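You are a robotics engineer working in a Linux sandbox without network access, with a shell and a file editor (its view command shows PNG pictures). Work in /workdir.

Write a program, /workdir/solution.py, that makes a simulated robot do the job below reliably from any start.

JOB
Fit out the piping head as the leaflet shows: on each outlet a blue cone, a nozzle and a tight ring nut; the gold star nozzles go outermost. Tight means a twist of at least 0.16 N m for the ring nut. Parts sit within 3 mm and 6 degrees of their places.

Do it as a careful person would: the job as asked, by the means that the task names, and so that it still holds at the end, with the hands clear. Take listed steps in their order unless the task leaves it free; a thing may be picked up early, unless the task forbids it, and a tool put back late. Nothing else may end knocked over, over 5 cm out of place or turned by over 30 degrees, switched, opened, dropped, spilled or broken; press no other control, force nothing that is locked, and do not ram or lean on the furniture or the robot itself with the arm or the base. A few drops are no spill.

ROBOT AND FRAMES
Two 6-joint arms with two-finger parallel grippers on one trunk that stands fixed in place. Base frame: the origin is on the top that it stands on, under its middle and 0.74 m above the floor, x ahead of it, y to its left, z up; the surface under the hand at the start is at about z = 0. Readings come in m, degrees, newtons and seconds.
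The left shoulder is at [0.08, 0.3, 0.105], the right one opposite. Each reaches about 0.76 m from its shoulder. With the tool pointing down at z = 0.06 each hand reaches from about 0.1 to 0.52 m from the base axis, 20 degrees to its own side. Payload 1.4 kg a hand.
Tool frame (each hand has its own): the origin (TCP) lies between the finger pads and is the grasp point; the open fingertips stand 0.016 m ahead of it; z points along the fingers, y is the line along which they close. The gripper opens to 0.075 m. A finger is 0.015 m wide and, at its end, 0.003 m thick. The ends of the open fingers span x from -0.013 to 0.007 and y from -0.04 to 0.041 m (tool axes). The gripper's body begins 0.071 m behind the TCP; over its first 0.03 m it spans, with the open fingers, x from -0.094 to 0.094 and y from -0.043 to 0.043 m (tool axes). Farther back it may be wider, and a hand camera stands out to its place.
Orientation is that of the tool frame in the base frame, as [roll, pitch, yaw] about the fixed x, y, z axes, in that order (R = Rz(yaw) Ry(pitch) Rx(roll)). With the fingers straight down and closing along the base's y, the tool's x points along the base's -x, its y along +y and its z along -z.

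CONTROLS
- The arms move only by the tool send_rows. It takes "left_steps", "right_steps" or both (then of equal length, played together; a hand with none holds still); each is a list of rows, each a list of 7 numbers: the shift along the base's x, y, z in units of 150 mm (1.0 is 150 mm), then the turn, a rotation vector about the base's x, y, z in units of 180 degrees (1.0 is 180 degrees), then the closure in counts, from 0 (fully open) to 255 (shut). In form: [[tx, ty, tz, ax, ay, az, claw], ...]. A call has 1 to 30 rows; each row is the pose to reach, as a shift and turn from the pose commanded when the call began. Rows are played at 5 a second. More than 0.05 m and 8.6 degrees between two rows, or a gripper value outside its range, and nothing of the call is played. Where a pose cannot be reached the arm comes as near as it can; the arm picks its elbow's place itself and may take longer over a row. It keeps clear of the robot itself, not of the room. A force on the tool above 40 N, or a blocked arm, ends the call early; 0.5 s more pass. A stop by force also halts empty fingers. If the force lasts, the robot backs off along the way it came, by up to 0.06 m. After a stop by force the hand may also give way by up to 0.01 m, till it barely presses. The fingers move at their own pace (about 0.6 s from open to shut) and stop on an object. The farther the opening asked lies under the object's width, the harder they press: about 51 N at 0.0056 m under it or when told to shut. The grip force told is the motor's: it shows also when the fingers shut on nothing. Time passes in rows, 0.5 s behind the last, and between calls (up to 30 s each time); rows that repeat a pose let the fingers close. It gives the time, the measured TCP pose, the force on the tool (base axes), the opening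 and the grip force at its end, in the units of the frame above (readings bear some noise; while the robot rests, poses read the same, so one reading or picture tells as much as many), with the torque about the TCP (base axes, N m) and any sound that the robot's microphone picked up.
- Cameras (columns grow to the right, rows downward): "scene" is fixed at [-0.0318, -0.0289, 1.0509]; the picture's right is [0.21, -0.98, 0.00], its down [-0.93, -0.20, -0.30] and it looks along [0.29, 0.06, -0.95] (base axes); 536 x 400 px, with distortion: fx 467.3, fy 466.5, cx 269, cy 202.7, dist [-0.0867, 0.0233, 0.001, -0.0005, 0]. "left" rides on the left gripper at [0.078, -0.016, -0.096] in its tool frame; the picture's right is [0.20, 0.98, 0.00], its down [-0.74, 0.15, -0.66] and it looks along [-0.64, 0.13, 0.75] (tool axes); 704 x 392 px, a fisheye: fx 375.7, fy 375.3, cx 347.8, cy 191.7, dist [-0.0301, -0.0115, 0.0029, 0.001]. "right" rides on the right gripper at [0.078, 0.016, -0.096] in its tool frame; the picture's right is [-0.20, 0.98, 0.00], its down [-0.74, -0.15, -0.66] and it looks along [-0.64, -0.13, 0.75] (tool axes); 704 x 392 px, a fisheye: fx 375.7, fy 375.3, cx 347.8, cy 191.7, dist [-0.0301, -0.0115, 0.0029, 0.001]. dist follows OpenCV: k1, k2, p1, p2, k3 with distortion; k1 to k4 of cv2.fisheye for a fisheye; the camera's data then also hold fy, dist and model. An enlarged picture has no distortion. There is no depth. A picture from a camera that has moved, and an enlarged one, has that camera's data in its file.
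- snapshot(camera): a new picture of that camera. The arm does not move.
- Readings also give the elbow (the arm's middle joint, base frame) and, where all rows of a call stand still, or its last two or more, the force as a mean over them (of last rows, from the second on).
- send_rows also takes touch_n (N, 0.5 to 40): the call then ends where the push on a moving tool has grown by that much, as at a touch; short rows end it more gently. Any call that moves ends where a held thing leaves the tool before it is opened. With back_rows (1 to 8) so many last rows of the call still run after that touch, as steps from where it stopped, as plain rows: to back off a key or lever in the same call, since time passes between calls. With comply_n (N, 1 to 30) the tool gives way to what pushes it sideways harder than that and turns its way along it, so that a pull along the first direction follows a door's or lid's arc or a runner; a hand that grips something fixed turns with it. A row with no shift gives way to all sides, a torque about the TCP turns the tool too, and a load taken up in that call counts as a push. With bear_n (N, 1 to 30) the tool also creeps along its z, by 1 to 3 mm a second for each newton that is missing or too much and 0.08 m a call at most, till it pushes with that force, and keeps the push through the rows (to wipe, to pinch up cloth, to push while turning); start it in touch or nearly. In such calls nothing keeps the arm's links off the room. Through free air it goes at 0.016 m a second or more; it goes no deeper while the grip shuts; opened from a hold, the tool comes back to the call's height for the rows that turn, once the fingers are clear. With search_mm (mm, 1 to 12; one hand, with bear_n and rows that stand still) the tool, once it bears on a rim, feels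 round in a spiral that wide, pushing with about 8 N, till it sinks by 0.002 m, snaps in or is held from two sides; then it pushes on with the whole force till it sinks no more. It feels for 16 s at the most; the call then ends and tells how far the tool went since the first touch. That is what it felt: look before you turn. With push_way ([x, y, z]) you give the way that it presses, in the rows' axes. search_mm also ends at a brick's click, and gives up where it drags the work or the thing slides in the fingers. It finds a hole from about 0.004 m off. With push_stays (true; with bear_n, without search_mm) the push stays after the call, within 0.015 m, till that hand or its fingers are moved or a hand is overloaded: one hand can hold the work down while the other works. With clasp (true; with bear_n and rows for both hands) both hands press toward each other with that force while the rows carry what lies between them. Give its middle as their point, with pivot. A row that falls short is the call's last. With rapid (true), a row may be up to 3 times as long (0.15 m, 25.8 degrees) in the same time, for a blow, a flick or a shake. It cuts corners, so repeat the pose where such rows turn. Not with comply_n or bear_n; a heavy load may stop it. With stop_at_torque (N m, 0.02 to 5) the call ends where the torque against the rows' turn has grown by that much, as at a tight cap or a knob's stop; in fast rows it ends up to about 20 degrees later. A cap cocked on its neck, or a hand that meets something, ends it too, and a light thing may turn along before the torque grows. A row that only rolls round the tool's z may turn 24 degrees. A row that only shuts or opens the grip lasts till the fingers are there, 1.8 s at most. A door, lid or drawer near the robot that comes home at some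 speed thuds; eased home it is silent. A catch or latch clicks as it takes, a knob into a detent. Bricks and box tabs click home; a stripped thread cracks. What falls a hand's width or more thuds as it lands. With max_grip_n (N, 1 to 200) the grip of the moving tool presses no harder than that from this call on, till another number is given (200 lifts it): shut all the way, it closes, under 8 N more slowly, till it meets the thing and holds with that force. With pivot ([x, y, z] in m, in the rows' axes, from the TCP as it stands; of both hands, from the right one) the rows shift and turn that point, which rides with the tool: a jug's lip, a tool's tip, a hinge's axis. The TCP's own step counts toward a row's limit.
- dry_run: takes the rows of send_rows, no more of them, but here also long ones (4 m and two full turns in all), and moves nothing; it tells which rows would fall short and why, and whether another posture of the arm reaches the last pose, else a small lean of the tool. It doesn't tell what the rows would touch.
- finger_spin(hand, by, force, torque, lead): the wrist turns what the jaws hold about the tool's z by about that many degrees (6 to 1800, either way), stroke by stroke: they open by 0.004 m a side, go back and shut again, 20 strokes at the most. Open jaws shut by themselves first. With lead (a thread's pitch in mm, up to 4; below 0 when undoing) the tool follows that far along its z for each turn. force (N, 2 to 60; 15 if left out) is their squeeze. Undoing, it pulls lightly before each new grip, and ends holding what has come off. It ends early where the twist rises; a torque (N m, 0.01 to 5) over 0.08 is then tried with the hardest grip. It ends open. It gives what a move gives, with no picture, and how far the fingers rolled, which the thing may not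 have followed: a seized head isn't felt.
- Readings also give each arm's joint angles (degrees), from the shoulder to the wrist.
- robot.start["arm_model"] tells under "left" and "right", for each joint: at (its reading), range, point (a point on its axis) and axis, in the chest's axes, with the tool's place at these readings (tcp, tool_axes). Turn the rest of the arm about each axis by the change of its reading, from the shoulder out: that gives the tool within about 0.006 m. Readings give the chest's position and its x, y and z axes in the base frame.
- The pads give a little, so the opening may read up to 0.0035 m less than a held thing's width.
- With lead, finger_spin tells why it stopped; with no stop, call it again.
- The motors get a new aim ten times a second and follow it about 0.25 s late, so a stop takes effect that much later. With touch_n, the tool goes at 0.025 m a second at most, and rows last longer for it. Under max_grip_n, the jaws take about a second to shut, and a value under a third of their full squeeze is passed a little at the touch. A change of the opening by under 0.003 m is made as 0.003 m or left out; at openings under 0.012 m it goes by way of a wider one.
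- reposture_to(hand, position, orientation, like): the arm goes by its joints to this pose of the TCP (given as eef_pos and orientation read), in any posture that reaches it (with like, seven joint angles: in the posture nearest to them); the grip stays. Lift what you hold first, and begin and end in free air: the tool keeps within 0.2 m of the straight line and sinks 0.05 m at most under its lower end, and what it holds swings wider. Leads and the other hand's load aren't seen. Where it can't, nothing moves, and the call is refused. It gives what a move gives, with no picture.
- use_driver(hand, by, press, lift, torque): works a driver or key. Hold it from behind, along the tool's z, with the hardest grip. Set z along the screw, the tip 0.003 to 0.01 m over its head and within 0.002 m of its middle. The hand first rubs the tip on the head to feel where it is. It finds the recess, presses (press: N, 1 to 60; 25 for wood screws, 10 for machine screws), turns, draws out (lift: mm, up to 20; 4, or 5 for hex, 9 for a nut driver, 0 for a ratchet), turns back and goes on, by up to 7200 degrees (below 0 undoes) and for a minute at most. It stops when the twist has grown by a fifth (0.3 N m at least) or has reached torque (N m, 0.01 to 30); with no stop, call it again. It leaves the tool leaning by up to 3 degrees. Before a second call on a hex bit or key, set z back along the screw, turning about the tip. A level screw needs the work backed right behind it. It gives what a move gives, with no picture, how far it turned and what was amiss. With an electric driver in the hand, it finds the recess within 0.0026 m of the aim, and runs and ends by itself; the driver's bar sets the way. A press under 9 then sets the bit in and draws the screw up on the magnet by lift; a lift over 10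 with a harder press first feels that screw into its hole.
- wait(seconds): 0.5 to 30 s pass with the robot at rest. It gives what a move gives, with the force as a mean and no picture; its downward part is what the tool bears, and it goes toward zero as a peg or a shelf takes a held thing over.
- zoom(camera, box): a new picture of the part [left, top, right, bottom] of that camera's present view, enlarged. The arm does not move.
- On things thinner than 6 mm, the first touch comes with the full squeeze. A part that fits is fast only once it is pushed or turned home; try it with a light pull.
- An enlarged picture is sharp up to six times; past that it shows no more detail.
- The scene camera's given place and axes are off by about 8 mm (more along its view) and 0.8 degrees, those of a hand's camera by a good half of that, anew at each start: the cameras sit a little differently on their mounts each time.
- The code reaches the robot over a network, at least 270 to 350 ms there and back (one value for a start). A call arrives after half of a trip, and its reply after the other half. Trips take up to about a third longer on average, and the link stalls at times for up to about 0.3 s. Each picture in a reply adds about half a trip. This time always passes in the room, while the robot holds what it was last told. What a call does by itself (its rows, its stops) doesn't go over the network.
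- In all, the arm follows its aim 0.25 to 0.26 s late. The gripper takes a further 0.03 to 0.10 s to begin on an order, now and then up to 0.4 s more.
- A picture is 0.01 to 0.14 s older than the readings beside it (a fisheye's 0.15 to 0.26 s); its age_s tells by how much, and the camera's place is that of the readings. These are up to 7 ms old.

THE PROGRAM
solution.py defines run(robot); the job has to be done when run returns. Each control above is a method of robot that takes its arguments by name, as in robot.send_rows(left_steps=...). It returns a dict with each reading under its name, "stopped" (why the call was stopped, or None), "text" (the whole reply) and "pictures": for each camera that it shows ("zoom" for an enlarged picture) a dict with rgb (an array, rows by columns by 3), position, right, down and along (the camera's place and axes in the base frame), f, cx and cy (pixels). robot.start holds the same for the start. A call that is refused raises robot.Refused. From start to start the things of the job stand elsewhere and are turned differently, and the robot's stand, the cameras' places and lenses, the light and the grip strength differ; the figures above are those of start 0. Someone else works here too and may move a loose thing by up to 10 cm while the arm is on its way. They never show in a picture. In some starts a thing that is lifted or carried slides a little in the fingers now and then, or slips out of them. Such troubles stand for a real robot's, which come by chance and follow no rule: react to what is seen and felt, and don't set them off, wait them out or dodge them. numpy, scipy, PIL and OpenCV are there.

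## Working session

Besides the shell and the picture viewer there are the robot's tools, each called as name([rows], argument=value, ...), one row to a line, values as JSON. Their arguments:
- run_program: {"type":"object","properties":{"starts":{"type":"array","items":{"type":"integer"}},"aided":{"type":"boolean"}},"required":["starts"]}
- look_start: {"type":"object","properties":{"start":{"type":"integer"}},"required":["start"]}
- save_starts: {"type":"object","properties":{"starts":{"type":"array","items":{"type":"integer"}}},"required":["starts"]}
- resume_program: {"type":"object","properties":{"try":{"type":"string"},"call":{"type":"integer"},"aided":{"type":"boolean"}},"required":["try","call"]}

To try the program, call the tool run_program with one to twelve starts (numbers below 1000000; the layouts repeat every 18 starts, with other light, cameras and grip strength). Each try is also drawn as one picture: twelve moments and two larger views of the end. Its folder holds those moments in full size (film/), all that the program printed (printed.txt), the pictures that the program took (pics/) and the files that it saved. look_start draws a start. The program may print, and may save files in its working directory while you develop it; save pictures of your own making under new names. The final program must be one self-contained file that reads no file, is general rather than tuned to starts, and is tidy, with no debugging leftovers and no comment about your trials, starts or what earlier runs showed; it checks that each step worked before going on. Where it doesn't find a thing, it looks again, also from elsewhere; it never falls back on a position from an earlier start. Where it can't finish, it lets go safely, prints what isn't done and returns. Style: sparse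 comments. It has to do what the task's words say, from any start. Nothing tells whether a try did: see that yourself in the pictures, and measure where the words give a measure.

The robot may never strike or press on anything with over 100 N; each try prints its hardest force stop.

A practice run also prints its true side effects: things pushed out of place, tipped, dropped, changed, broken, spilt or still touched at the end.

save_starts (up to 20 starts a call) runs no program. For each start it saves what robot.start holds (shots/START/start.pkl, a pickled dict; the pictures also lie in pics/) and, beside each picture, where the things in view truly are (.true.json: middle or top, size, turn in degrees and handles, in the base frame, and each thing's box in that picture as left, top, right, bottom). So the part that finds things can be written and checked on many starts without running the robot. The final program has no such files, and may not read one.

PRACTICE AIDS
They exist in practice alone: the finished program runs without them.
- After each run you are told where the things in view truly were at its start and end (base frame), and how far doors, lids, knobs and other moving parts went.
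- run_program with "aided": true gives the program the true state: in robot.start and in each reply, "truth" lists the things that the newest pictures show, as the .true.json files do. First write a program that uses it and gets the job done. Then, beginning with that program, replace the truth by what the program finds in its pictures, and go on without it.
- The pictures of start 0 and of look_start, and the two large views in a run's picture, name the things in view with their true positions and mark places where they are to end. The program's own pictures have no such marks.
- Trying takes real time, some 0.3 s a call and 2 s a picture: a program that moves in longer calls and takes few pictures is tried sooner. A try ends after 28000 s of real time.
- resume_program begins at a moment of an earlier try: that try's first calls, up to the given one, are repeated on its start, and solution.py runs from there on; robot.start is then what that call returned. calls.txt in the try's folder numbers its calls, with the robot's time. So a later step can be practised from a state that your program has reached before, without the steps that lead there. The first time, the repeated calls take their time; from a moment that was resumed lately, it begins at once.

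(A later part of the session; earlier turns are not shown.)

```bash
cd /workdir && sed -n 290,322p src/d_world.py; cat src/e_look.py src/z_dev.py dev/ed.py dev/build.py
```

```text
                gaps = np.minimum(gaps, outside(np.abs(local - [0, 0, middle]) - half) * MM)
        return gaps

    def from_furniture(self, points):
        """The distance to the table, the board and the leaflet that leans behind it."""
        if self.board is None:
            return np.minimum(points[..., 2] - 0.09, 0.8 * (0.43 + 0.7 * points[..., 2] - points[..., 0]))
        local = carry(inverse(self.board), points)
        board = outside(np.abs(local) - [*BOARD_SIZE / 2, BOARD_TOP])
        leaflet = 0.8 * (BOARD_SIZE[0] / 2 + 0.02 + 0.7 * local[..., 2] - local[..., 0])
        return np.minimum(np.minimum(board, leaflet), points[..., 2])

    def from_stands(self, points):
        """The distance to the trunk and to the feet of the arms."""
        gaps = [norm(points, axis=-1) - 0.055, norm(points[..., :2], axis=-1) - 0.027]
        for arm in self.arms:
            foot = arm.base * [1, 1, 0]
            gaps += [outside(np.abs(points - foot) - [0.037, 0.1, 0.01]), from_segment(points, foot, arm.base) - 0.04]
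        return np.min(gaps, axis=0)

    def from_body(self, arm, q):
        """The gap between the hand and the robot as the robot reckons it: by its readings, with open jaws."""
        T, joints = arm.chain(q)
        spheres = arm.spheres(Arm.WIDEST)
        hand, shoulder, elbow = carry(T, spheres[:, :3]), joints[:, :1], joints[:, 1:2]
        gaps = [from_segment(hand, shoulder, shoulder + share * (elbow - shoulder)) - radius
                for share, radius in ((0.01, 0.045), (0.13, 0.039), (1, 0.029))]
        return (np.min([*gaps, self.from_stands(hand)], axis=0) - spheres[:, 3]).min(1)

    def clearance(self, arm, q, opening, ignore=(), loaded=False):
        """The least gap between the arm and all else, for each of the postures."""
        q = np.atleast_2d(q)
        spheres = arm.spheres(opening)

# ---------------------------------------------------------------- looking round

class Scout:
    """Moves the hand cameras over the bench to find the parts."""

    def __init__(self, world):
        self.world = world
        self.rng = np.random.default_rng(1)
        x, y = np.meshgrid(np.arange(0.02, 0.56, 0.03), np.arange(-0.6, 0.61, 0.03))
        spots = np.c_[x.ravel(), y.ravel(), np.full(x.size, 25 * MM)]
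        stands = np.array([np.zeros(2), *(arm.base[:2] for arm in world.arms)])
        self.spots = spots[norm(spots[:, None, :2] - stands, axis=2).min(1) > 0.07]
        self.unseen = np.ones(len(self.spots))

    def park(self, arm):
        rest = np.r_[arm.outward * 70, 0, 85, 75, 0, 0] * DEG
        if np.abs(arm.q - rest).max() > 10 * DEG:
            arm.play(arm.path(self.world.route(arm, rest)))

    def make_room(self, arm):
        for other in self.world.arms:
            if other is not arm:
                self.park(other)

    def go(self, arm, goal):
        self.make_room(arm)
        arm.play(arm.path(self.world.route(arm, goal), 0.7 if arm.load else 1.0))

    def vantage_points(self, arm):
        """Safe postures high over the bench, and how well each shows each of the spots."""
        low, high = np.array([-85, -20, 55, 55, -25, -105]) * DEG, np.array([50, 40, 130, 83, 25, 105]) * DEG
        q = self.rng.uniform(low, high, (2500, 6)) * [arm.outward, 1, 1, 1, 1, 1]
        T = arm.tool(q)
        q = q[(T[:, 2, 3] > 0.12) & (T[:, 2, 3] < 0.2) & (T[:, 2, 2] < -0.88)][:500]
        q = q[self.world.clearance(arm, q, Arm.WIDEST, loaded=True) > 20 * MM]
        spots, worth = self.spots, []
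        for posture in q:
            view = arm.view(q=posture)
            sight = spots - view.eye
            seen = np.all([view.shows(spots + 25 * MM * side * view.T[:3, 0], 35) for side in (-1, 1)], axis=0)
            steep = np.clip((-unit(sight)[:, 2] - 0.5) / 0.2, 0, 1)
            worth.append(seen * steep * np.clip((0.42 - norm(sight, axis=1)) / 0.1, 0, 1))
        return q, np.array(worth).reshape(len(q), len(spots))

    def tour(self, need, count):
        """Yields views that between them cover the spots in greatest need of a look."""
        need = np.array(need, float)
        choices = {arm: self.vantage_points(arm) for arm in self.world.arms}
        stops = []
        for _ in range(count):
            arm = max(choices, key=lambda a: (choices[a][1] @ need).max(initial=0))
            q, worth = choices[arm]
            if (worth @ need).max(initial=0) > 0:
                best = np.argmax(worth @ need)
                stops.append((arm, q[best]))
                need *= 1 - 0.85 * worth[best]
                self.unseen *= 1 - 0.5 * worth[best]
                worth[norm(q - q[best], axis=1) < 0.4] = 0
        for arm, q in sorted(stops, key=lambda stop: (stop[0] is not stops[0][0], stop[1][5])):
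            try:
                self.go(arm, q)
            except NoWay:
                continue
            if arm.load:
                arm.play([arm.aim])
            else:
                arm.open()
            yield arm.snapshot()

    def survey(self):
        """Finds the head, the board and the parts, and the errors of the arms along with them."""
        world = self.world
        likely = (self.spots[:, 0] > 0.09) & (self.spots[:, 0] < 0.51) & (np.abs(self.spots[:, 1]) < 0.46)
        views, sightings = [], []
        for count in (14, 10, 10):
            fresh = list(self.tour(likely + 0.1, count))
            views += fresh
            for arm in (arm for arm in world.arms if arm not in world.tips):
                world.tips[arm] = fingertips([v for v in views if v.source[0] is arm])
                arm.align_camera(world.tips[arm])
            for i, view in enumerate(fresh): view.index = i  #dbg
            for view in fresh:
                arm, q = view.source
                view.T, view.fingers = arm.camera(q), Fingers(arm.tool(q), Arm.WIDEST)
                fits = [fit for fit in detect(view) if plausible(fit)]
                show(view, fits, f"survey{view.index:02d}")  #dbg
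                sightings += [Sighting(fit) for fit in fits]
                view.levels.clear()
            for within in (12, 20, 28, 14):
                world.things = world.group(sightings, within * MM)
                world.calibrate()
            world.things = [t for t in world.things if -8 * MM < t.middle[2] < 75 * MM]
            if world.find_head(world.loose("outlet")):
                break
        else:
            raise Setback("the piping head was not found")
        world.things = [t for kind, count in STOCK.items() for t in world.loose(kind)[:count]]
        world.calibrate()
        world.find_board(views)
        world.calibrate()
        for t in world.things + world.outlets: dbg(t.kind, t.middle / MM, t.place.axis / DEG, len(t.sightings), t.evidence)  #dbg
        dbg("board", world.board[:2, 3] / MM, world.board[1, 0] / DEG, "head", world.head[:3, 2] / DEG)  #dbg
        for arm in world.arms: dbg(arm.side, arm.bias[:13] / DEG, arm.bias[13:19] / MM, arm.bias[19:] / DEG)  #dbg

    def widening(self, places):
        """Yields views of ever more of the bench around these places."""
        for spread, count in ((0.07, 3), (0.15, 6), (0.4, 12), (2.0, 14)):
            yield from self.tour(sum((np.exp(-0.5 * (norm(self.spots[:, :2] - place[:2], axis=1) / spread) ** 2)
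                                      for place in places), 0.01 * self.unseen), count)

    def seek(self, kind, count):
        """Looks round until so many loose parts of a kind are known; tells whether they are."""
        for view in self.widening([place for missed, place in self.world.misses if missed == kind][-1:]):
            fits = [fit for fit in detect(view, STOCK) + detect(view, [kind], HEAD_RISE) + scan(view, kind)
                    if plausible(fit)]
            show(view, fits, "seek")  #dbg
            self.world.take_in(fits)
            if len(self.world.loose(kind)) >= count:
                return True
        return False

    def seek_head(self):
        """Finds the head anew, by its outlets or by what is on them."""
        world, sightings = self.world, []
        for view in self.widening([outlet.middle for outlet in world.outlets]):
            fits = [outlet_under(fit) for fit in detect(view, SEAT, HEAD_RISE)] + detect(view, ["outlet"])
            show(view, fits, "head")  #dbg
            sightings += [Sighting(fit) for fit in fits
                          if plausible(fit) and fit.place.foot[2] > 40 * MM and fit.place.axis[2] > 0.9]
            if world.find_head(world.group(sightings, 14 * MM)):
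                world.calibrate()
                return
        raise Setback("the piping head was not found")


def outlet_under(fit):
    return Fit(fit.view, "outlet", fit.place.raised(-SEAT[fit.kind]), fit.quality, 0.6 * fit.share)


def plausible(fit):
    return fit.quality > 0.4 and on_bench(fit.middle) and -0.04 < fit.middle[2] < 0.11 and norm(fit.middle[:2]) > 0.06

import time as _time, pickle as _pickle, traceback as _tb
np.set_printoptions(precision=1, suppress=True, linewidth=200)
_S = {"t": 0, "n": 0, "calls": 0, "truth": None, "rec": []}
def dbg(*a):
    with open("log.txt", "a") as f:
        print(f"[{_S['calls']} {_S['t']:.0f}s]", *[round(float(x), 2) if isinstance(x, (float, np.floating)) else x for x in a], file=f)
def trace(arm):
    r = arm.state
    skip = ("time", "left_", "right_", "chest", "left joints", "right joints")
    odd = [l for l in r["text"].split("\n") if not l.startswith(skip)]
    if odd or r["stopped"]: dbg("  !!", r["stopped"], odd)
    _S["rec"].append((_S["calls"], arm.side, arm.aim.copy(), arm.q, r[arm.side + "_contact_force"], r[arm.side + "_torque"], arm.opening))
def show(view, fits, name, covers=()):
    im = view.rgb[:, :, ::-1].copy()
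    for f in fits:
        if f is None: continue
        u = view.outline(SHAPES[f.kind], f.place, [c for c in covers if norm(c[1].foot - f.place.foot) > 1e-6], max(1e-3, 3 / view.scale(f.middle)))[1]
        for a in u: cv2.circle(im, (int(a[0] * 8), int(a[1] * 8)), 6, (0, 255, 0), -1, cv2.LINE_AA, 3)
        if len(u): cv2.putText(im, f"{f.kind[0]}{f.quality:.2f}", tuple((u.min(0) + [0, -2]).astype(int).tolist()), 0, 0.7, (0, 0, 255), 2)
    cv2.imwrite(f"d_{_S['calls']:04d}_{name}.jpg", im)
    if view.source: _pickle.dump((view.T, view.fingers.to_tool, view.source[0].opening, view.source[0].side, view.source[1], _S["n"], [f and (f.kind, f.place.foot, f.place.axis) for f in fits]), open(f"d_{_S['calls']:04d}_{name}.pkl", "wb"))
class _Robot:
    def __init__(self, robot): self._r = robot; self.start = robot.start; self.Refused = robot.Refused
    def __getattr__(self, name):
        def call(**kw):
            _S["calls"] += 1
            if _S["t"] - _S.setdefault("t0", self.start.get("time", 0)) > CAP: raise RuntimeError("dev time cap")
            r = getattr(self._r, name)(**kw)
            _S["t"] = r.get("time", _S["t"]); _S["truth"] = r.get("truth") or _S["truth"]; _S["n"] += len(r.get("pictures") or ())
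            return r
        return call
def tru(point):
    T = [t for t in _S["truth"] or [] if norm(np.array(t["centre"]) - point) < 0.04 and "board" not in t["name"]]
    return [(t["name"], t["centre"], t["tilt"], t["yaw"]) for t in T]
RESUME = globals().get("RESUME")
CAP = globals().get("CAP", 2600)
def checkpoint(fitter):
    G = globals()
    class P(_pickle.Pickler):
        def persistent_id(s, o):
            if isinstance(o, type) and G.get(o.__name__) is o: return o.__name__
            if isinstance(o, _Robot): return "robot"
            if isinstance(o, np.ndarray) and o.dtype == np.uint8 and o.ndim == 3: return o.shape
    P(open(f"ck_{_S['calls']:04d}.pkl", "wb")).dump((_S["calls"], fitter))
def restore(robot, data=None):
    import io, base64, zlib
    class U(_pickle.Unpickler):
        def persistent_load(s, k): return robot if k == "robot" else np.zeros(k, np.uint8) if isinstance(k, tuple) else globals()[k]
    _S["calls"], fitter = U(io.BytesIO(data or zlib.decompress(base64.b85decode(RESUME)))).load()
    return fitter
_run = run
if RESUME:
    def _run(robot):
        fitter = restore(robot); globals().get("tweak", id)(fitter); fitter.work(); fitter.finish()
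def run(robot):
    t = _time.time(); c = _time.process_time()
    try: _run(_Robot(robot))
    except Exception: dbg(_tb.format_exc()); print(_tb.format_exc()[-600:])
    dbg("real", _time.time() - t, "cpu", _time.process_time() - c, "pics", _S["n"])
    _pickle.dump(_S["rec"], open("rec.pkl", "wb"))
def sub(p,*pairs):
    s=open(p).read()
    for a,b in zip(pairs[::2],pairs[1::2]):
        assert s.count(a)==1,(p,a,s.count(a))
        s=s.replace(a,b)
    open(p,'w').write(s)
def cut(p,a,b,new):
    s=open(p).read();i=s.index(a);j=s.index(b,i) if b else len(s)
    open(p,'w').write(s[:i]+new+s[j:])
A,B,C,D,E,F,G=('/workdir/src/%s.py'%n for n in 'a_geom b_vision c_arm d_world e_look f_plan g_job'.split())
import sys,glob,base64,zlib
final='final' in sys.argv
s=''.join(open(f).read() for f in sorted(glob.glob('/workdir/src/[a-y]_*.py')))
if final: s=''.join(l for l in s.splitlines(True) if not l.rstrip().endswith('#dbg')).rstrip()+'\n'
else: s+=''.join(open(f).read() if f.endswith('.py') else 'RESUME=%r\n'%base64.b85encode(zlib.compress(open(f,'rb').read())) for f in sys.argv[1:])+open('/workdir/src/z_dev.py').read()
compile(s,'solution.py','exec');open('/workdir/solution.py','w').write(s);print(len(s.splitlines()),'lines')
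```

```bash
cd /workdir && cat src/b_vision.py; grep -l "leant" runs/*/log.txt; grep -h "leant" runs/*/log.txt | cut -c1-400 | head -20
```

```text
# ---------------------------------------------------------------- vision

class Fingers:
    """The jaws, as something that covers a part of the hand camera's view."""

    def __init__(self, tool, opening):
        self.to_tool = inverse(tool)
        half = opening / 2 / MM
        self.solids = [np.array([(1, 0, 0, 7), (0, 0, 1, 17), (0, -s, 0, 0.3 - half), (-1, 0, 0.97, 23),
                                 (0, s, 0.27, half + 9)]) for s in (1, -1)]
        self.solids.append(np.array([(1, 0, 0, 8), (0, 0, 1, -66.0)]))

    def hide(self, eye, points):
        P, E = carry(self.to_tool, points) / MM, carry(self.to_tool, eye) / MM
        hidden = np.zeros(len(P), bool)
        for faces in self.solids:
            rate = (E - P) @ faces[:, :3].T + 1e-9
            t = (faces[:, 3] - P @ faces[:, :3].T) / rate
            hidden |= np.where(rate < 0, t, 0).max(1, initial=0) < np.where(rate > 0, t, 1).min(1, initial=1)
        return hidden


class View:
    """A picture with its lens and the best known pose of its camera."""

    def __init__(self, picture, T, fingers=None, source=None):
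        self.rgb = np.asarray(picture["rgb"])
        self.focal = np.array([picture["f"], picture.get("fy", picture["f"])], float)
        self.centre = np.array([picture["cx"], picture["cy"]], float)
        self.model, self.dist = picture.get("model"), np.array(picture.get("dist", ()), float)
        self.size = np.array(self.rgb.shape[1::-1])
        self.T, self.fingers, self.source = T, fingers, source
        self.levels = {}

    @property
    def eye(self):
        return self.T[:3, 3]

    def project(self, points):
        X = (np.atleast_2d(points) - self.eye) @ self.T[:3, :3]
        k = self.dist
        if self.model == "fisheye":
            r = np.hypot(X[:, 0], X[:, 1]) + 1e-12
            t = np.arctan2(r, X[:, 2])
            flat = X[:, :2] * (t * np.polyval([*k[::-1], 1], t * t) / r)[:, None]
        else:
            flat = X[:, :2] / np.maximum(X[:, 2:], 1e-3)
        return flat * self.focal + self.centre

    def rays(self, pixels):
        flat = (np.atleast_2d(pixels) - self.centre) / self.focal
        if self.model == "fisheye":
            flat = cv2.fisheye.undistortPoints(flat[None], np.eye(3), self.dist)[0]
        return unit(np.c_[flat, np.ones(len(flat))]) @ self.T[:3, :3].T

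    def onto(self, pixels, height):
        """Where the pixels' rays meet a level plane."""
        rays = self.rays(pixels)
        return self.eye + rays * (height - self.eye[2]) / np.minimum(rays[:, 2:], -1e-3)

    def scale(self, point):
        return self.focal[0] / norm(point - self.eye)

    def shows(self, points, border=3):
        pixels = self.project(points)
        seen = ((pixels >= border) & (pixels < self.size - border)).all(1)
        if self.fingers:
            seen &= ~self.fingers.hide(self.eye, np.atleast_2d(points))
        return seen

    def level(self, shrink):
        """The picture made smaller, and its edge directions as doubled angles."""
        if shrink not in self.levels:
            image = self.rgb.astype(np.float32)
            if shrink > 1:
                image = cv2.resize(image, None, fx=1 / shrink, fy=1 / shrink, interpolation=cv2.INTER_AREA)
            soft = cv2.GaussianBlur(np.log(image + 25), (0, 0), 0.9)
            gx, gy = cv2.Sobel(soft, -1, 1, 0) / 8, cv2.Sobel(soft, -1, 0, 1) / 8
            xx, yy, xy = (np.einsum("ijk,ijk->ij", a, b) for a, b in ((gx, gx), (gy, gy), (gx, gy)))
            field = np.dstack([xx - yy, 2 * xy]) / (xx + yy + 0.035 ** 2)[..., None]
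            self.levels[shrink] = cv2.GaussianBlur(image, (0, 0), 0.6), field
        return self.levels[shrink]

    def outline(self, shape, place, covers, spacing):
        """The part's visible edge points, their pixels and normals, and the share that is in view."""
        points, tangents = shape.edges(place, self.eye, spacing)
        seen = self.shows(points)
        for other, where in covers:
            seen &= ~other.hides(where, self.eye, points)
        points, tangents = points[seen], tangents[seen]
        pixels = self.project(points)
        along = unit(self.project(points + 1e-4 * tangents) - pixels)
        return points, pixels, along[:, ::-1] * [-1, 1], seen.mean()

    def colour(self, points):
        points = points[self.shows(points)]
        if not len(points):
            return np.full(3, np.nan)
        u, v = np.round(self.project(points)).astype(int).T
        return np.median(self.rgb[v, u], axis=0) + 1.0


class Fit:
    """A part's place as measured in one view."""

    def __init__(self, view, kind, place, quality, share):
        self.view, self.kind, self.quality, self.share = view, kind, quality, share
        self.local = place.moved(inverse(view.T))

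    @property
    def place(self):
        return self.local.moved(self.view.T)

    @property
    def middle(self):
        return self.place.at(SHAPES[self.kind].middle)

    @property
    def pixels(self):
        return SHAPES[self.kind].radius * self.view.scale(self.middle)


def match(view, shape, guess, reach, depth, covers=(), count=1):
    """Slides and scales the part's outline over the picture; gives the best scores, each with its place."""
    middle = guess.at(shape.middle)
    scale = view.scale(middle)
    shrink = max(1, int(round(scale * 0.9 * MM)))
    _, pixels, normals, _ = view.outline(shape, guess, covers, 3 * MM)
    if len(pixels) < 12:
        return []
    field = view.level(shrink)[1]
    centre = view.project(middle)[0]
    origin = np.round((centre + 0.5) / shrink - 0.5)
    span = int(reach * scale / shrink) + 1
    half = int(np.abs(pixels - centre).max() * (1 + depth) / shrink) + span + 3
    patch = cv2.warpAffine(field, np.c_[np.eye(2), half - origin], (2 * half + 1,) * 2, flags=cv2.INTER_NEAREST)
    windows = np.lib.stride_tricks.sliding_window_view(patch, (2 * span + 1,) * 2, axis=(0, 1))
    doubled = np.c_[normals[:, 0] ** 2 - normals[:, 1] ** 2, 2 * normals.prod(1)].astype(np.float32)
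    sizes = 1 + np.arange(-depth, depth + 0.01, 0.04)
    scores = []
    for size in sizes:
        u, v = np.round((pixels - centre) * size / shrink + half - span).astype(int).T
        scores.append(np.tensordot(doubled, windows[v, u], 2) / len(u))
    score, size = np.max(scores, axis=0), sizes[np.argmax(scores, axis=0)]
    peaks = np.argwhere(score >= cv2.dilate(score, np.ones((3, 3))))
    found = []
    for row, column in peaks[np.argsort(-score[tuple(peaks.T)])[:count]]:
        ray = view.rays((origin + [column - span, row - span] + 0.5) * shrink - 0.5)[0]
        shift = view.eye + ray * norm(middle - view.eye) / size[row, column] - middle
        found.append((float(score[row, column]), Place(guess.foot + shift, guess.axis)))
    return found


def edge_peaks(image, pixels, normals, span, keep=4):
    """The strongest edges along each normal: their offsets, and strengths from 0 to 1."""
    steps = np.arange(-span - 2, span + 3)
    lanes = [pixels[:, None] + side * normals[:, None, ::-1] * [-1, 1] + steps[:, None] * normals[:, None]
             for side in (-1.2, 0, 1.2)]
    a, b, c = (cv2.remap(image, lane.astype(np.float32), None, cv2.INTER_CUBIC, borderMode=cv2.BORDER_REPLICATE)
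               for lane in lanes)
    profile = (a + b + c) / 3
    slope = norm(profile[:, 2:] - profile[:, :-2], axis=2) / 2
    before, here, after = slope[:, :-2], slope[:, 1:-1], slope[:, 2:]
    sideways = norm(c - a, axis=2)[:, 2:-2] / 2.4
    floor = 1.2 + profile.mean(2)[:, 2:-2] / 60
    strength = here ** 2 / (here ** 2 + floor ** 2 + 4 * sideways ** 2) * ((here >= before) & (here > after))
    offset = steps[2:-2] + np.clip(0.5 * (before - after) / (before - 2 * here + after - 1e-6), -0.5, 0.5)
    top = np.argsort(-strength, axis=1)[:, :keep]
    return np.take_along_axis(offset, top, 1), np.take_along_axis(strength, top, 1)


def refine(view, kind, place, covers=(), lean=6 * DEG, fixed_depth=False, likely_axis=None):
    """Pulls the part's outline onto the picture's edges, from many starts at once."""
    shape = SHAPES[kind]
    rng = np.random.default_rng(0)
    likely_axis = place.axis if likely_axis is None else likely_axis
    for starts, reach, spacing, coarse in ((32, 3.0, 2.0, 0.3), (16, 1.2, 1.2, 0.12), (1, 0.4, 0.7, 0.05)):
        middle = place.at(shape.middle)
        shrink = max(1, int(view.scale(middle) * coarse * MM))
        per_mm = view.scale(middle) * MM / shrink
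        points, pixels, normals, share = view.outline(shape, place, covers, max(spacing, 1.5 / per_mm) * MM)
        if len(points) < 15:
            return None
        span = max(2, int(reach * per_mm))
        offsets, strengths = edge_peaks(view.level(shrink)[0], (pixels + 0.5) / shrink - 0.5, normals, span)

        # One unit of each of the five moves shifts the outline by about a millimetre.
        sight = middle - view.eye
        shifts = np.array([*across(unit(sight)), sight / shape.radius]) * MM
        turns = np.array(across(place.axis)) * 4 * DEG
        moves = [*shifts, *(cross(t, points - middle) for t in turns)]
        J = np.array([((view.project(points + 0.01 * m) - pixels) * normals).sum(1) for m in moves]).T * 100 / shrink
        stiffness = np.diag([0.01, 0.01, 1e5 if fixed_depth else 0.05] + [2 * (4 * DEG / lean) ** 2] * 2)
        rest = np.r_[0, 0, 0, turns @ cross(place.axis, likely_axis) / (4 * DEG) ** 2]
        x = rng.normal(0, reach / 3.5, (starts, 5)) * (np.arange(starts) > 0)[:, None]
        outer = (J[:, :, None] * J[:, None]).reshape(-1, 25)
        for sigma in np.geomspace(max(0.7, reach * per_mm / 4), 0.6, 10):
            miss = offsets - (x @ J.T)[..., None]
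            weights = strengths * np.exp(-0.5 * (miss / sigma) ** 2)
            support = weights.max(2)
            weights /= weights.sum(2, keepdims=True) + 0.25
            H = (weights.sum(2) @ outer).reshape(-1, 5, 5) + stiffness
            x = x + np.linalg.solve(H, ((weights * miss).sum(2) @ J + (rest - x) @ stiffness)[..., None])[..., 0]
        best = np.argmax(support.sum(1) - ((x - rest) ** 2) @ np.diag(stiffness))
        axis = turn(x[best, 3:] @ turns) @ place.axis
        place = Place(middle + x[best, :3] @ shifts - shape.middle * axis, axis)
    return Fit(view, kind, place, float(support[0].mean()), share)


def appearance(fit):
    """The colours of the part's wall, of its bore's mouth and of what lies around it."""
    shape, place, view = SHAPES[fit.kind], fit.place, fit.view
    toward = unit(place.split(view.eye)[0])
    t = np.linspace(-1.2, 1.2, 9)[:, None]
    front = np.cos(t) * toward + np.sin(t) * cross(place.axis, toward)
    i = shape.limbs[-1]
    wall = np.vstack([place.at(np.interp(s, (0, 1), shape.z[i:i + 2])) + np.interp(s, (0, 1), shape.r[i:i + 2])
                      * 0.93 * front for s in (0.3, 0.5, 0.7, 0.9)])
    sight = unit(fit.middle - view.eye)
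    mouth, around = circle(place.at(shape.height), sight, 1.5 * MM), circle(fit.middle, sight, 32 * MM)
    return [view.colour(points) for points in (wall, mouth, around)]


def is_blue(rgb):
    return (rgb[..., 2] > 1.35 * rgb[..., 0] + 8) & (rgb[..., 2] > 1.08 * rgb[..., 1])


def is_gold(rgb):
    return (rgb[..., 2] * rgb[..., 0] < 0.62 * rgb[..., 1] ** 2) & (rgb[..., 0] > np.maximum(rgb[..., 1], 60))


def looks_right(fit, expected=False):
    """Whether the colours suit the part. Metal mirrors its surroundings, so less is asked of an expected nozzle."""
    wall, mouth, around = appearance(fit)
    if fit.kind == "cone":
        return bool(is_blue(wall) or is_blue(fit.view.colour(circle(fit.place.at(13 * MM), fit.place.axis, 13 * MM))))
    if fit.kind == "nut":
        return bool(wall.max() < 0.5 * around.max() and wall.max() < 1.9 * wall.min() + 10)
    if expected and fit.quality > 0.5:
        return not is_blue(wall)
    if fit.kind == "star":
        return bool(is_gold(wall))
    hollow = fit.place.axis[2] < 0.5 or not mouth.max() > 0.7 * around.max()
    return bool(hollow and not is_blue(wall) and not is_gold(wall) and wall.max() > 0.3 * around.max())


def ranked(matches):
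    return sorted(matches, key=lambda found: -found[0])


def best_of(fits):
    return max(filter(None, fits), key=lambda fit: fit.quality, default=None)


def track(view, kind, guess, reach=8 * MM, depth=0.08, covers=(), lean=6 * DEG):
    """Measures a part that is known to be about there."""
    def polish(places):
        return [refine(view, kind, place, covers, lean, depth == 0, guess.axis) for place in places]

    fit = best_of(polish([guess, *(place for _, place in match(view, SHAPES[kind], guess, reach, depth, covers, 4))]))
    return fit and best_of([fit, *polish(fit.place.raised(by) for by in (-1.5 * MM, 1.5 * MM))])


def search(view, kind, middle, axes, reach=10 * MM, depth=0.12):
    """Measures a part whose axis may be any of the given ones."""
    shape = SHAPES[kind]
    guesses = [Place(middle - shape.middle * axis, axis) for axis in axes]
    rough = ranked(found for guess in guesses for found in match(view, shape, guess, reach, depth))
    fits = [refine(view, kind, place, lean=15 * DEG) for score, place in rough[:5] if score > 0.25]
    return best_of(fit for fit in fits if fit and looks_right(fit))


def fallen_axes(kind):
    axes = []
    for tilt in np.radians(REST_TILTS[kind]):
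        for t in np.linspace(0, 2 * np.pi, max(1, int(22 * np.sin(tilt))), endpoint=False):
            axes.append(np.array([np.sin(tilt) * np.cos(t), np.sin(tilt) * np.sin(t), np.cos(tilt)]))
    return axes


def on_bench(points):
    return (points[..., 0] > -0.05) & (points[..., 0] < 0.6) & (np.abs(points[..., 1]) < 0.7)


def blobs(view, mask, height, smallest, largest):
    """The middles of the mask's patches that have this area in square mm, at the given height."""
    _, _, stats, centres = cv2.connectedComponentsWithStats(mask.astype(np.uint8))
    if len(stats) < 2:
        return []
    points = view.onto(centres[1:], height)
    areas = stats[1:, cv2.CC_STAT_AREA] * (norm(points - view.eye, axis=1) / view.focal[0] / MM) ** 2
    return points[(areas > smallest) & (areas < largest) & (stats[1:, cv2.CC_STAT_AREA] > 7) & on_bench(points)]


def detect(view, kinds=tuple(SHAPES), rise=0.0):
    """All parts that can be made out in a view, at about this height over the board."""
    rgb = cv2.GaussianBlur(view.rgb.astype(np.float32), (0, 0), 0.7)
    free = np.ones(rgb.shape[:2], bool)
    if view.fingers:
        grid = np.mgrid[2:view.size[1]:4, 2:view.size[0]:4]
        hidden = view.fingers.hide(view.eye, view.eye + 0.4 * view.rays(grid[::-1].reshape(2, -1).T))
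        hidden = cv2.dilate(hidden.reshape(grid.shape[1:]).astype(np.uint8), np.ones((2, 2)))
        free = cv2.resize(hidden, tuple(view.size), interpolation=cv2.INTER_NEAREST) == 0
    value = rgb.max(2)
    blue = is_blue(rgb) & free
    bright = cv2.blur(cv2.morphologyEx(value, cv2.MORPH_CLOSE, np.ones((45, 45))), (15, 15))
    holes = (value < 0.5 * bright) & free & ~blue
    black = (value < 0.47 * np.percentile(value[free], 70)) & free & ~blue
    seeds = {"cone": (blue, 22, 150, 1800, 0), "star": (is_gold(rgb) & free, 28, 120, 1800, 0),
             "nut": (black, 21, 500, 3800, 0), "plain": (holes, 57, 15, 160, 22.5),
             "outlet": (holes, 60, 60, 520, 6.5), "holder": (holes, 22, 60, 480, 5)}
    fits = []
    for kind in kinds:
        mask, height, smallest, largest, drop = seeds[kind]
        for point in blobs(view, mask, height * MM + rise, smallest, largest):
            middle = point - drop * MM * UP
            if view.scale(middle) < 0.75 / MM:
                continue
            fit = search(view, kind, middle, [UP], reach=(4 if drop else 12) * MM)
            if not drop and (fit is None or fit.quality < 0.55):
                fallen = search(view, kind, middle, fallen_axes(kind))
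                if fallen and (fit is None or fallen.quality > fit.quality + 0.05):
                    fit = fallen
            if fit and fit.quality > 0.3 and fit.share > 0.6:
                fits.append(fit)
    kept = []
    for fit in sorted(fits, key=lambda f: -f.quality):
        if all(norm(view.project(fit.middle) - view.project(k.middle)) > 0.8 * k.pixels for k in kept):
            kept.append(fit)
    return kept


def scan(view, kind):
    """Looks for a fallen part by its outline alone, all over the near ground."""
    shape = SHAPES[kind]
    x, y = np.mgrid[-0.3:0.3:0.05, -0.3:0.3:0.05].reshape(2, -1)
    middles = np.c_[x + view.eye[0], y + view.eye[1], np.full(x.size, 18 * MM)]
    middles = middles[view.shows(middles) & on_bench(middles) & (norm(middles - view.eye, axis=1) < 0.36)]
    rough = []
    for middle in middles:
        guesses = [Place(middle - shape.middle * axis, axis) for axis in fallen_axes(kind)]
        rough += ranked(found for guess in guesses for found in match(view, shape, guess, 27 * MM, 0))[:1]
    fits = [search(view, kind, place.at(shape.middle), fallen_axes(kind)) for _, place in ranked(rough)[:6]]
    return [fit for fit in fits if fit and fit.quality > 0.5 and fit.share > 0.6]


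def fingertips(views):
    """The rays, in the camera's axes, to the tips of the open fingers."""
    view = views[0]
    value = np.max([v.rgb.max(2) for v in views], axis=0).astype(np.float32)
    tool = inverse(view.fingers.to_tool)
    rays = []
    for tip in FINGERTIPS:
        pixel, back = view.project(carry(tool, np.array([tip, tip - [5 * MM, 0, 20 * MM]])))
        patch = cv2.resize(cv2.getRectSubPix(value, (81, 81), tuple(pixel)), None, fx=3, fy=3)
        dark = patch < (np.percentile(patch, 2) + np.percentile(patch, 70)) / 2
        _, labels, stats, _ = cv2.connectedComponentsWithStats(dark.astype(np.uint8))
        finger = np.argwhere(labels == 1 + stats[1:, cv2.CC_STAT_AREA].argmax())[:, ::-1]
        ahead = finger @ unit(pixel - back)
        rays.append(view.rays(pixel + (finger[ahead > ahead.max() - 9].mean(0) - 121) / 3)[0] @ view.T[:3, :3])
    return np.array(rays)


FINGERTIPS = np.array([[3.5, -39, 15], [3.5, 39, 15]]) * MM

runs/016_start33/log.txt
runs/017_start51/log.txt
[265 481s]   !! None ['the right forearm leant on something, up to 5 N']
[270 486s]   !! None ['the right forearm leant on something, up to 9 N']
[271 487s]   !! None ['the right forearm leant on something, up to 11 N']
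[272 488s]   !! None ['the right forearm leant on something, up to 6 N']
[274 490s]   !! None ['the right forearm leant on something, up to 17 N']
[275 492s]   !! None ['the right forearm leant on something, up to 17 N']
[276 493s]   !! None ["right hand out of reach, approached as far as the arm can: row 1 (row 1: the arm would meet the robot's body; short by 0.003 m and 1.0 degrees)", 'the right forearm leant on something, up to 17 N']
[277 494s]   !! None ["right hand out of reach, approached as far as the arm can: row 2 (row 2: the arm would meet the robot's body; short by 0.004 m and 0.0 degrees)", 'the right forearm leant on something, up to 21 N']
[278 495s]   !! None ["right hand out of reach, approached as far as the arm can: row 1 (row 1: the arm would meet the robot's body; short by 0.007 m and 2.0 degrees)", 'the right forearm leant on something, up to 21 N']
[279 496s]   !! None ["right hand out of reach, approached as far as the arm can: row 1 (row 1: the arm would meet the robot's body; short by 0.007 m and 2.0 degrees)", 'the right forearm leant on something, up to 22 N']
[280 499s]   !! None ['the right forearm leant on something, up to 21 N']
[281 500s]   !! None ['the right forearm leant on something, up to 19 N']
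[258 524s]   !! None ['the right forearm leant on something, up to 8 N']
[262 530s]   !! None ['the right forearm leant on something, up to 16 N']
[263 531s]   !! None ['the right forearm leant on something, up to 17 N']
[264 532s]   !! None ["right hand out of reach, approached as far as the arm can: row 2 (row 2: the arm would meet the robot's body; short by 0.005 m and 0.0 degrees)", 'the right forearm leant on something, up to 20 N']
[265 533s]   !! None ["right hand out of reach, approached as far as the arm can: row 1 (row 1: the arm would meet the robot's body; short by 0.005 m and 1.0 degrees)", 'the right forearm leant on something, up to 21 N']
[266 534s]   !! None ["right hand out of reach, approached as far as the arm can: row 2 (row 2: the arm would meet the robot's body; short by 0.006 m and 1.0 degrees)", 'the right forearm leant on something, up to 21 N']
[267 535s]   !! None ["right hand out of reach, approached as far as the arm can: row 1 (row 1: the arm would meet the robot's body; short by 0.014 m and 2.0 degrees)", 'the right forearm leant on something, up to 20 N']
[269 537s]   !! None ['the right forearm leant on something, up to 20 N']
```

```bash
cd /workdir && grep -n -B14 -A22 -m1 "leant" runs/016_start33/log.txt | cut -c1-260; echo ------; grep -n -B12 -A22 -m1 "leant" runs/017_start51/log.txt | cut -c1-260; grep -c leant runs/016_start33/log.txt runs/017_start51/log.txt; ls runs/017_start51 | grep -v "^d_" | head -40; cat runs/017_start51/printed.txt | tail -20
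```

```text
189-[249 449s]   grip 0.86 0.81 change [ 0.  0. -0.] 0.09 w 20.5
190-[253 453s]   servo [1.6 1.4 1.6 0.9 0.6] [ 0.4 -0.4  0.2] [-0.3  0.3 -0.4  0.4 -0.3 -0.2] [0.6 1.7 0.8 1.3 1.1 1.2 0.6 1.2 0.9 1.9 1.5 1.1]
191-[254 455s]   servo [4.3] [-0.1 -0.7  0.5] [-0.3  0.1 -0.3  0.4 -0.4 -0. ] [0.6 1.7 0.8 1.5 1.1 1.2 0.6 1.2 1.  1.9 1.5 1.1]
192-[255 456s]   servo [4.7] [-0.1  0.9  1.1] [-0.1 -0.  -0.2  0.1 -0.4  0.1] [0.6 1.7 0.8 1.5 1.1 1.2 0.5 1.2 1.1 1.9 1.5 1.1]
193-[257 460s]   pressed [-0.3  0.7  0. ] -0.02
194-[259 463s]   servo [9.9] [-0.6 -1.9 -2.3] [-0.1  0.4 -0.1  0.4  0.1 -0.1] [0.5 1.7 1.  1.5 1.1 1.1 0.5 1.2 1.1 1.9 1.5 1.1]
195-[260 464s]   servo [11.5] [-1.6 -2.5 -1.4] [ 0.   0.6 -0.6  1.2  0.1 -0.4] [0.5 1.7 1.2 1.5 1.1 1.  0.5 1.2 1.1 1.7 1.5 1.1]
196-[261 465s]   servo [11.2] [ 0.1 -0.   0.2] [ 0.1  0.7 -0.9  0.9  0.2  0. ] [0.5 1.7 1.2 1.5 1.1 1.  0.5 1.2 1.1 1.7 1.5 1.2]
197-[262 465s]   see cone 0.84 1.0 [270.8 -52.9  67.9] [-0.2 -2.4 -0.1] [ 0.9 -0.  57.3]
198-[262 465s]   seated [-0.6 -1.7  0. ] -0.25 0.67
199-[262 465s] STEP cone [ 149.2 -104.8   15.2] 108.61 to 1
200-[262 465s] plan right lean 84.0 pick 0.64 mount inf detour 7.16 [ 96.1  -5.2 128.4  64.8  26.4 -80.1]
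201-[262 465s]   route 3 0.06 [30.2 23.8]
202-[263 465s]   route 3 0.06 [30.2 23.8]
203:[265 481s]   !! None ['the right forearm leant on something, up to 5 N']
204-[268 482s]   see cone 0.69 1.0 [ 149.9 -105.4   15.8] [ 0.7 -0.6  0.6] [-54.1   3.6 -18.6]
205-[269 485s]   servo [8.  1.3] [ 0.2 -1.  -0.7] [-0.4  0.3 -0.2  0.4 -0.5 -0.6] [0.5 1.7 1.2 1.7 1.1 1.  0.5 1.  1.1 1.7 1.5 1.2]
206-[270 486s]   !! None ['the right forearm leant on something, up to 9 N']
207-[271 487s]   !! None ['the right forearm leant on something, up to 11 N']
208-[272 488s]   !! None ['the right forearm leant on something, up to 6 N']
209-[272 488s]   servo [7.6 2.1 2.1 1.9] [ 0.1 -1.9 -0. ] [-0.1 -0.   0.   0.4 -0.1  0. ] [0.5 1.7 1.2 2.8 1.1 1.  0.8 1.  1.1 1.7 1.5 1.2]
210-[273 488s]   see cone 0.69 1.0 [ 147.7 -103.3   15.1] [-1.8  1.6 -0.7] [-54.2   3.3 -18.3]
211-[274 490s]   !! None ['the right forearm leant on something, up to 17 N']
212-[275 492s]   !! None ['the right forearm leant on something, up to 17 N']
213-[275 492s]   servo [6.9 4.6] [0.7 1.9 4.7] [-0.  -1.  -0.3  0.2  0.4  0.6] [0.5 1.7 1.2 2.8 1.1 1.  1.1 2.  1.2 1.7 1.5 1.2]
214-[276 493s]   !! None ["right hand out of reach, approached as far as the arm can: row 1 (row 1: the arm would meet the robot's body; short by 0.003 m and 1.0 degrees)", 'the right forearm leant on something, up to 17 N']
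215-[277 494s]   !! None ["right hand out of reach, approached as far as the arm can: row 2 (row 2: the arm would meet the robot's body; short by 0.004 m and 0.0 degrees)", 'the right forearm leant on something, up to 21 N']
216-[278 495s]   !! None ["right hand out of reach, approached as far as the arm can: row 1 (row 1: the arm would meet the robot's body; short by 0.007 m and 2.0 degrees)", 'the right forearm leant on something, up to 21 N']
217-[279 496s]   !! None ["right hand out of reach, approached as far as the arm can: row 1 (row 1: the arm would meet the robot's body; short by 0.007 m and 2.0 degrees)", 'the right forearm leant on something, up to 22 N']
218-[279 496s]   servo [10.1  9.5  5.   4.9] [1.1 0.7 6.6] [-0.  -1.9 -0.   0.6  0.4  0.3] [0.5 1.7 1.2 3.  2.  1.6 1.1 2.9 1.8 1.7 1.5 1.2]
219-[280 499s]   !! None ['the right forearm leant on something, up to 21 N']
220-[281 500s]   !! None ['the right forearm leant on something, up to 19 N']
221-[281 500s]   servo [9.9] [0.1 2.6 5. ] [-0.3 -1.3 -0.5  0.3 -0.3 -0.3] [0.5 1.4 1.  3.  2.  1.6 1.1 2.9 1.8 1.6 1.5 1.2]
222-[282 501s]   servo [7.2] [ 0.4 -0.8  1.1] [-0.2  0.4 -0.6  0.9 -0.1 -0.1] [0.5 1.4 0.9 3.  2.  1.6 1.1 2.9 1.8 1.3 1.5 1.3]
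223-[283 502s]   servo [9.1] [-0.5  1.   3. ] [-0.  -0.7 -0.3  0.4 -0.2 -0.3] [0.5 1.1 0.7 3.  2.  1.6 1.1 2.9 1.8 1.1 1.5 1.3]
224-[284 502s]   grip 0.71 0.89 change [-2.2 -1.4  0.8] 2.25 w 28.7
225-[284 502s]   route 3 0.02 [26.3 34.3]
------
176-[243 469s]   servo [9.] [-0.1 -0.1  0.6] [-0.  -0.2  0.1 -0.  -0.   0.1] [0.3 1.1 1.2 1.9 0.8 1.3 0.6 1.2 1.2 2.2 2.1 1.1]
177-[244 469s]   grip 0.84 0.87 change [ 2.   0.4 -1.5] 0.27 w 28.8
178-[244 469s]   route 3 0.8 [46.2 39.6]
179-[245 477s]   !! stopped in row 28 (right hand): the held thing left the tool; the commanded pose is now the measured one ['stopped in row 28 (right hand): the held thing left the tool; the commanded pose is now the measured one']
180-[245 477s] SETBACK the right arm stopped: stopped in row 28 (right hand): the held thing left the tool; the commanded pose is now the measured one
181-[248 481s]   route 1 1.27 [50. 50.]
182-[251 485s]   route 1 0.85 [50. 50.]
183-[254 494s]   new cone [ 257.2 -360.4   23.8] [-0.6 -0.8 -0.3] 0.61
184-[254 494s] STEP cone [ 149.  -104.5   12.5] 108.87 to 1
185-[254 494s] plan right lean 84.0 pick 0.76 mount inf detour 7.16 [ 96.3  -4.1 128.1  64.7  26.5 -78.3]
186-[254 494s]   route 3 -0.12 [50.  14.6]
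187-[255 494s]   route 3 -0.12 [50.  14.6]
188:[258 524s]   !! None ['the right forearm leant on something, up to 8 N']
189-[261 527s]   see cone 0.7 1.0 [ 146.6 -100.1   14.7] [-2.4  4.4  2.2] [-54.3   2.3 -18.3]
190-[262 530s]   !! None ['the right forearm leant on something, up to 16 N']
191-[263 531s]   !! None ['the right forearm leant on something, up to 17 N']
192-[263 531s]   servo [8.2 5.4] [ 2.8 -3.1  4.9] [-0.6 -0.4 -0.7  1.7  0.2  0.5] [0.3 1.1 1.2 2.  0.8 1.2 1.1 2.  1.5 1.9 2.1 1. ]
193-[264 532s]   !! None ["right hand out of reach, approached as far as the arm can: row 2 (row 2: the arm would meet the robot's body; short by 0.005 m and 0.0 degrees)", 'the right forearm leant on something, up to 20 N']
194-[265 533s]   !! None ["right hand out of reach, approached as far as the arm can: row 1 (row 1: the arm would meet the robot's body; short by 0.005 m and 1.0 degrees)", 'the right forearm leant on something, up to 21 N']
195-[266 534s]   !! None ["right hand out of reach, approached as far as the arm can: row 2 (row 2: the arm would meet the robot's body; short by 0.006 m and 1.0 degrees)", 'the right forearm leant on something, up to 21 N']
196-[267 535s]   !! None ["right hand out of reach, approached as far as the arm can: row 1 (row 1: the arm would meet the robot's body; short by 0.014 m and 2.0 degrees)", 'the right forearm leant on something, up to 20 N']
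197-[267 535s]   servo [12.9 10.8 10.2  7.4] [ 2.6 -6.1  3.3] [-0.5 -1.4  0.4  1.2  0.  -0.1] [0.3 1.1 1.2 3.  0.8 1.7 1.1 2.9 2.3 1.9 2.1 1. ]
198-[268 535s]   see cone 0.69 1.0 [ 146.8 -102.4   12.2] [-0.8  1.7 -2.6] [-54.1   2.  -18.6]
199-[269 537s]   !! None ['the right forearm leant on something, up to 20 N']
200-[270 538s]   !! None ["right hand out of reach, approached as far as the arm can: row 1 (row 1: the arm would meet the robot's body; short by 0.021 m and 4.0 degrees)", 'the right forearm leant on something, up to 19 N']
201-[270 538s]   servo [8.8 5.8] [-1.6 -4.7 -3.1] [ 0.4 -0.6  1.2 -0.2 -0.4 -0.5] [0.6 1.1 1.7 2.9 0.8 1.6 0.8 2.9 2.  1.9 2.1 1. ]
202-[271 539s]   !! None ["right hand out of reach, approached as far as the arm can: row 1 (row 1: the arm would meet the robot's body; short by 0.007 m and 4.0 degrees)", 'the right forearm leant on something, up to 18 N']
203-[272 540s]   !! None ["right hand out of reach, approached as far as the arm can: row 1 (row 1: the arm would meet the robot's body; short by 0.006 m and 5.0 degrees)", 'the right forearm leant on something, up to 18 N']
204-[273 541s]   !! None ["right hand out of reach, approached as far as the arm can: row 1 (row 1: the arm would meet the robot's body; short by 0.01 m and 5.0 degrees)", 'the right forearm leant on something, up to 18 N']
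205-[274 542s]   !! None ["right hand out of reach, approached as far as the arm can: row 1 (row 1: the arm would meet the robot's body; short by 0.01 m and 5.0 degrees)", 'the right forearm leant on something, up to 18 N']
206-[274 542s]   servo [10.   9.9  9.8  9.7] [ 0.1 -7.6  8.3] [ 0.  -3.   0.3  3.  -0.3 -0.9] [1.1 1.1 1.7 3.  0.8 1.6 0.8 2.9 2.  1.9 2.5 2.1]
207-[275 545s]   !! None ['the right forearm leant on something, up to 17 N']
208-[276 546s]   !! None ['the right forearm leant on something, up to 12 N']
209-[276 546s]   servo [9.9] [ 0.5 -0.5  4.5] [-0.3 -0.5 -0.8  1.5 -0.2 -0.4] [1.1 0.8 1.4 3.  0.8 1.6 0.8 2.9 2.  1.6 2.5 2.1]
210-[277 547s]   servo [6.8] [-0.7  0.5  2.9] [ 0.1 -0.1 -0.7  0.9 -0.1  0.4] [1.1 0.8 1.1 3.  0.8 1.6 0.7 2.9 2.  1.3 2.5 1.8]
runs/016_start33/log.txt:12
runs/017_start51/log.txt:15
calls.txt
ck_0044.pkl
ck_0065.pkl
ck_0108.pkl
ck_0127.pkl
ck_0154.pkl
ck_0206.pkl
ck_0225.pkl
ck_0248.pkl
ck_0296.pkl
ck_0337.pkl
ck_0374.pkl
ck_0410.pkl
ck_0474.pkl
ck_0506.pkl
ck_0555.pkl
ck_0593.pkl
ck_0636.pkl
ck_0676.pkl
ck_0713.pkl
ck_0815.pkl
ck_0915.pkl
ck_1137.pkl
ck_1163.pkl
ck_1276.pkl
film
film.png
log.txt
pics
printed.txt
rec.pkl
solution.py
Setback: a cone is not where it was seen
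Setback: the left arm stopped: stopped in row 2 (left hand): the held thing left the tool; the commanded pose is now the measured one
Setback: the left arm stopped: stopped in row 2 (left hand): the held thing left the tool; the commanded pose is now the measured one
Setback: the right arm stopped: stopped in row 20 (right hand): the held thing left the tool; the commanded pose is now the measured one
Setback: a cone lies otherwise than it seemed
Setback: the right arm stopped: stopped in row 28 (right hand): the held thing left the tool; the commanded pose is now the measured one
Setback: the left arm stopped: stopped in row 2 (left hand): the held thing left the tool; the commanded pose is now the measured one
All four outlets are fitted and their nuts are tight.
```

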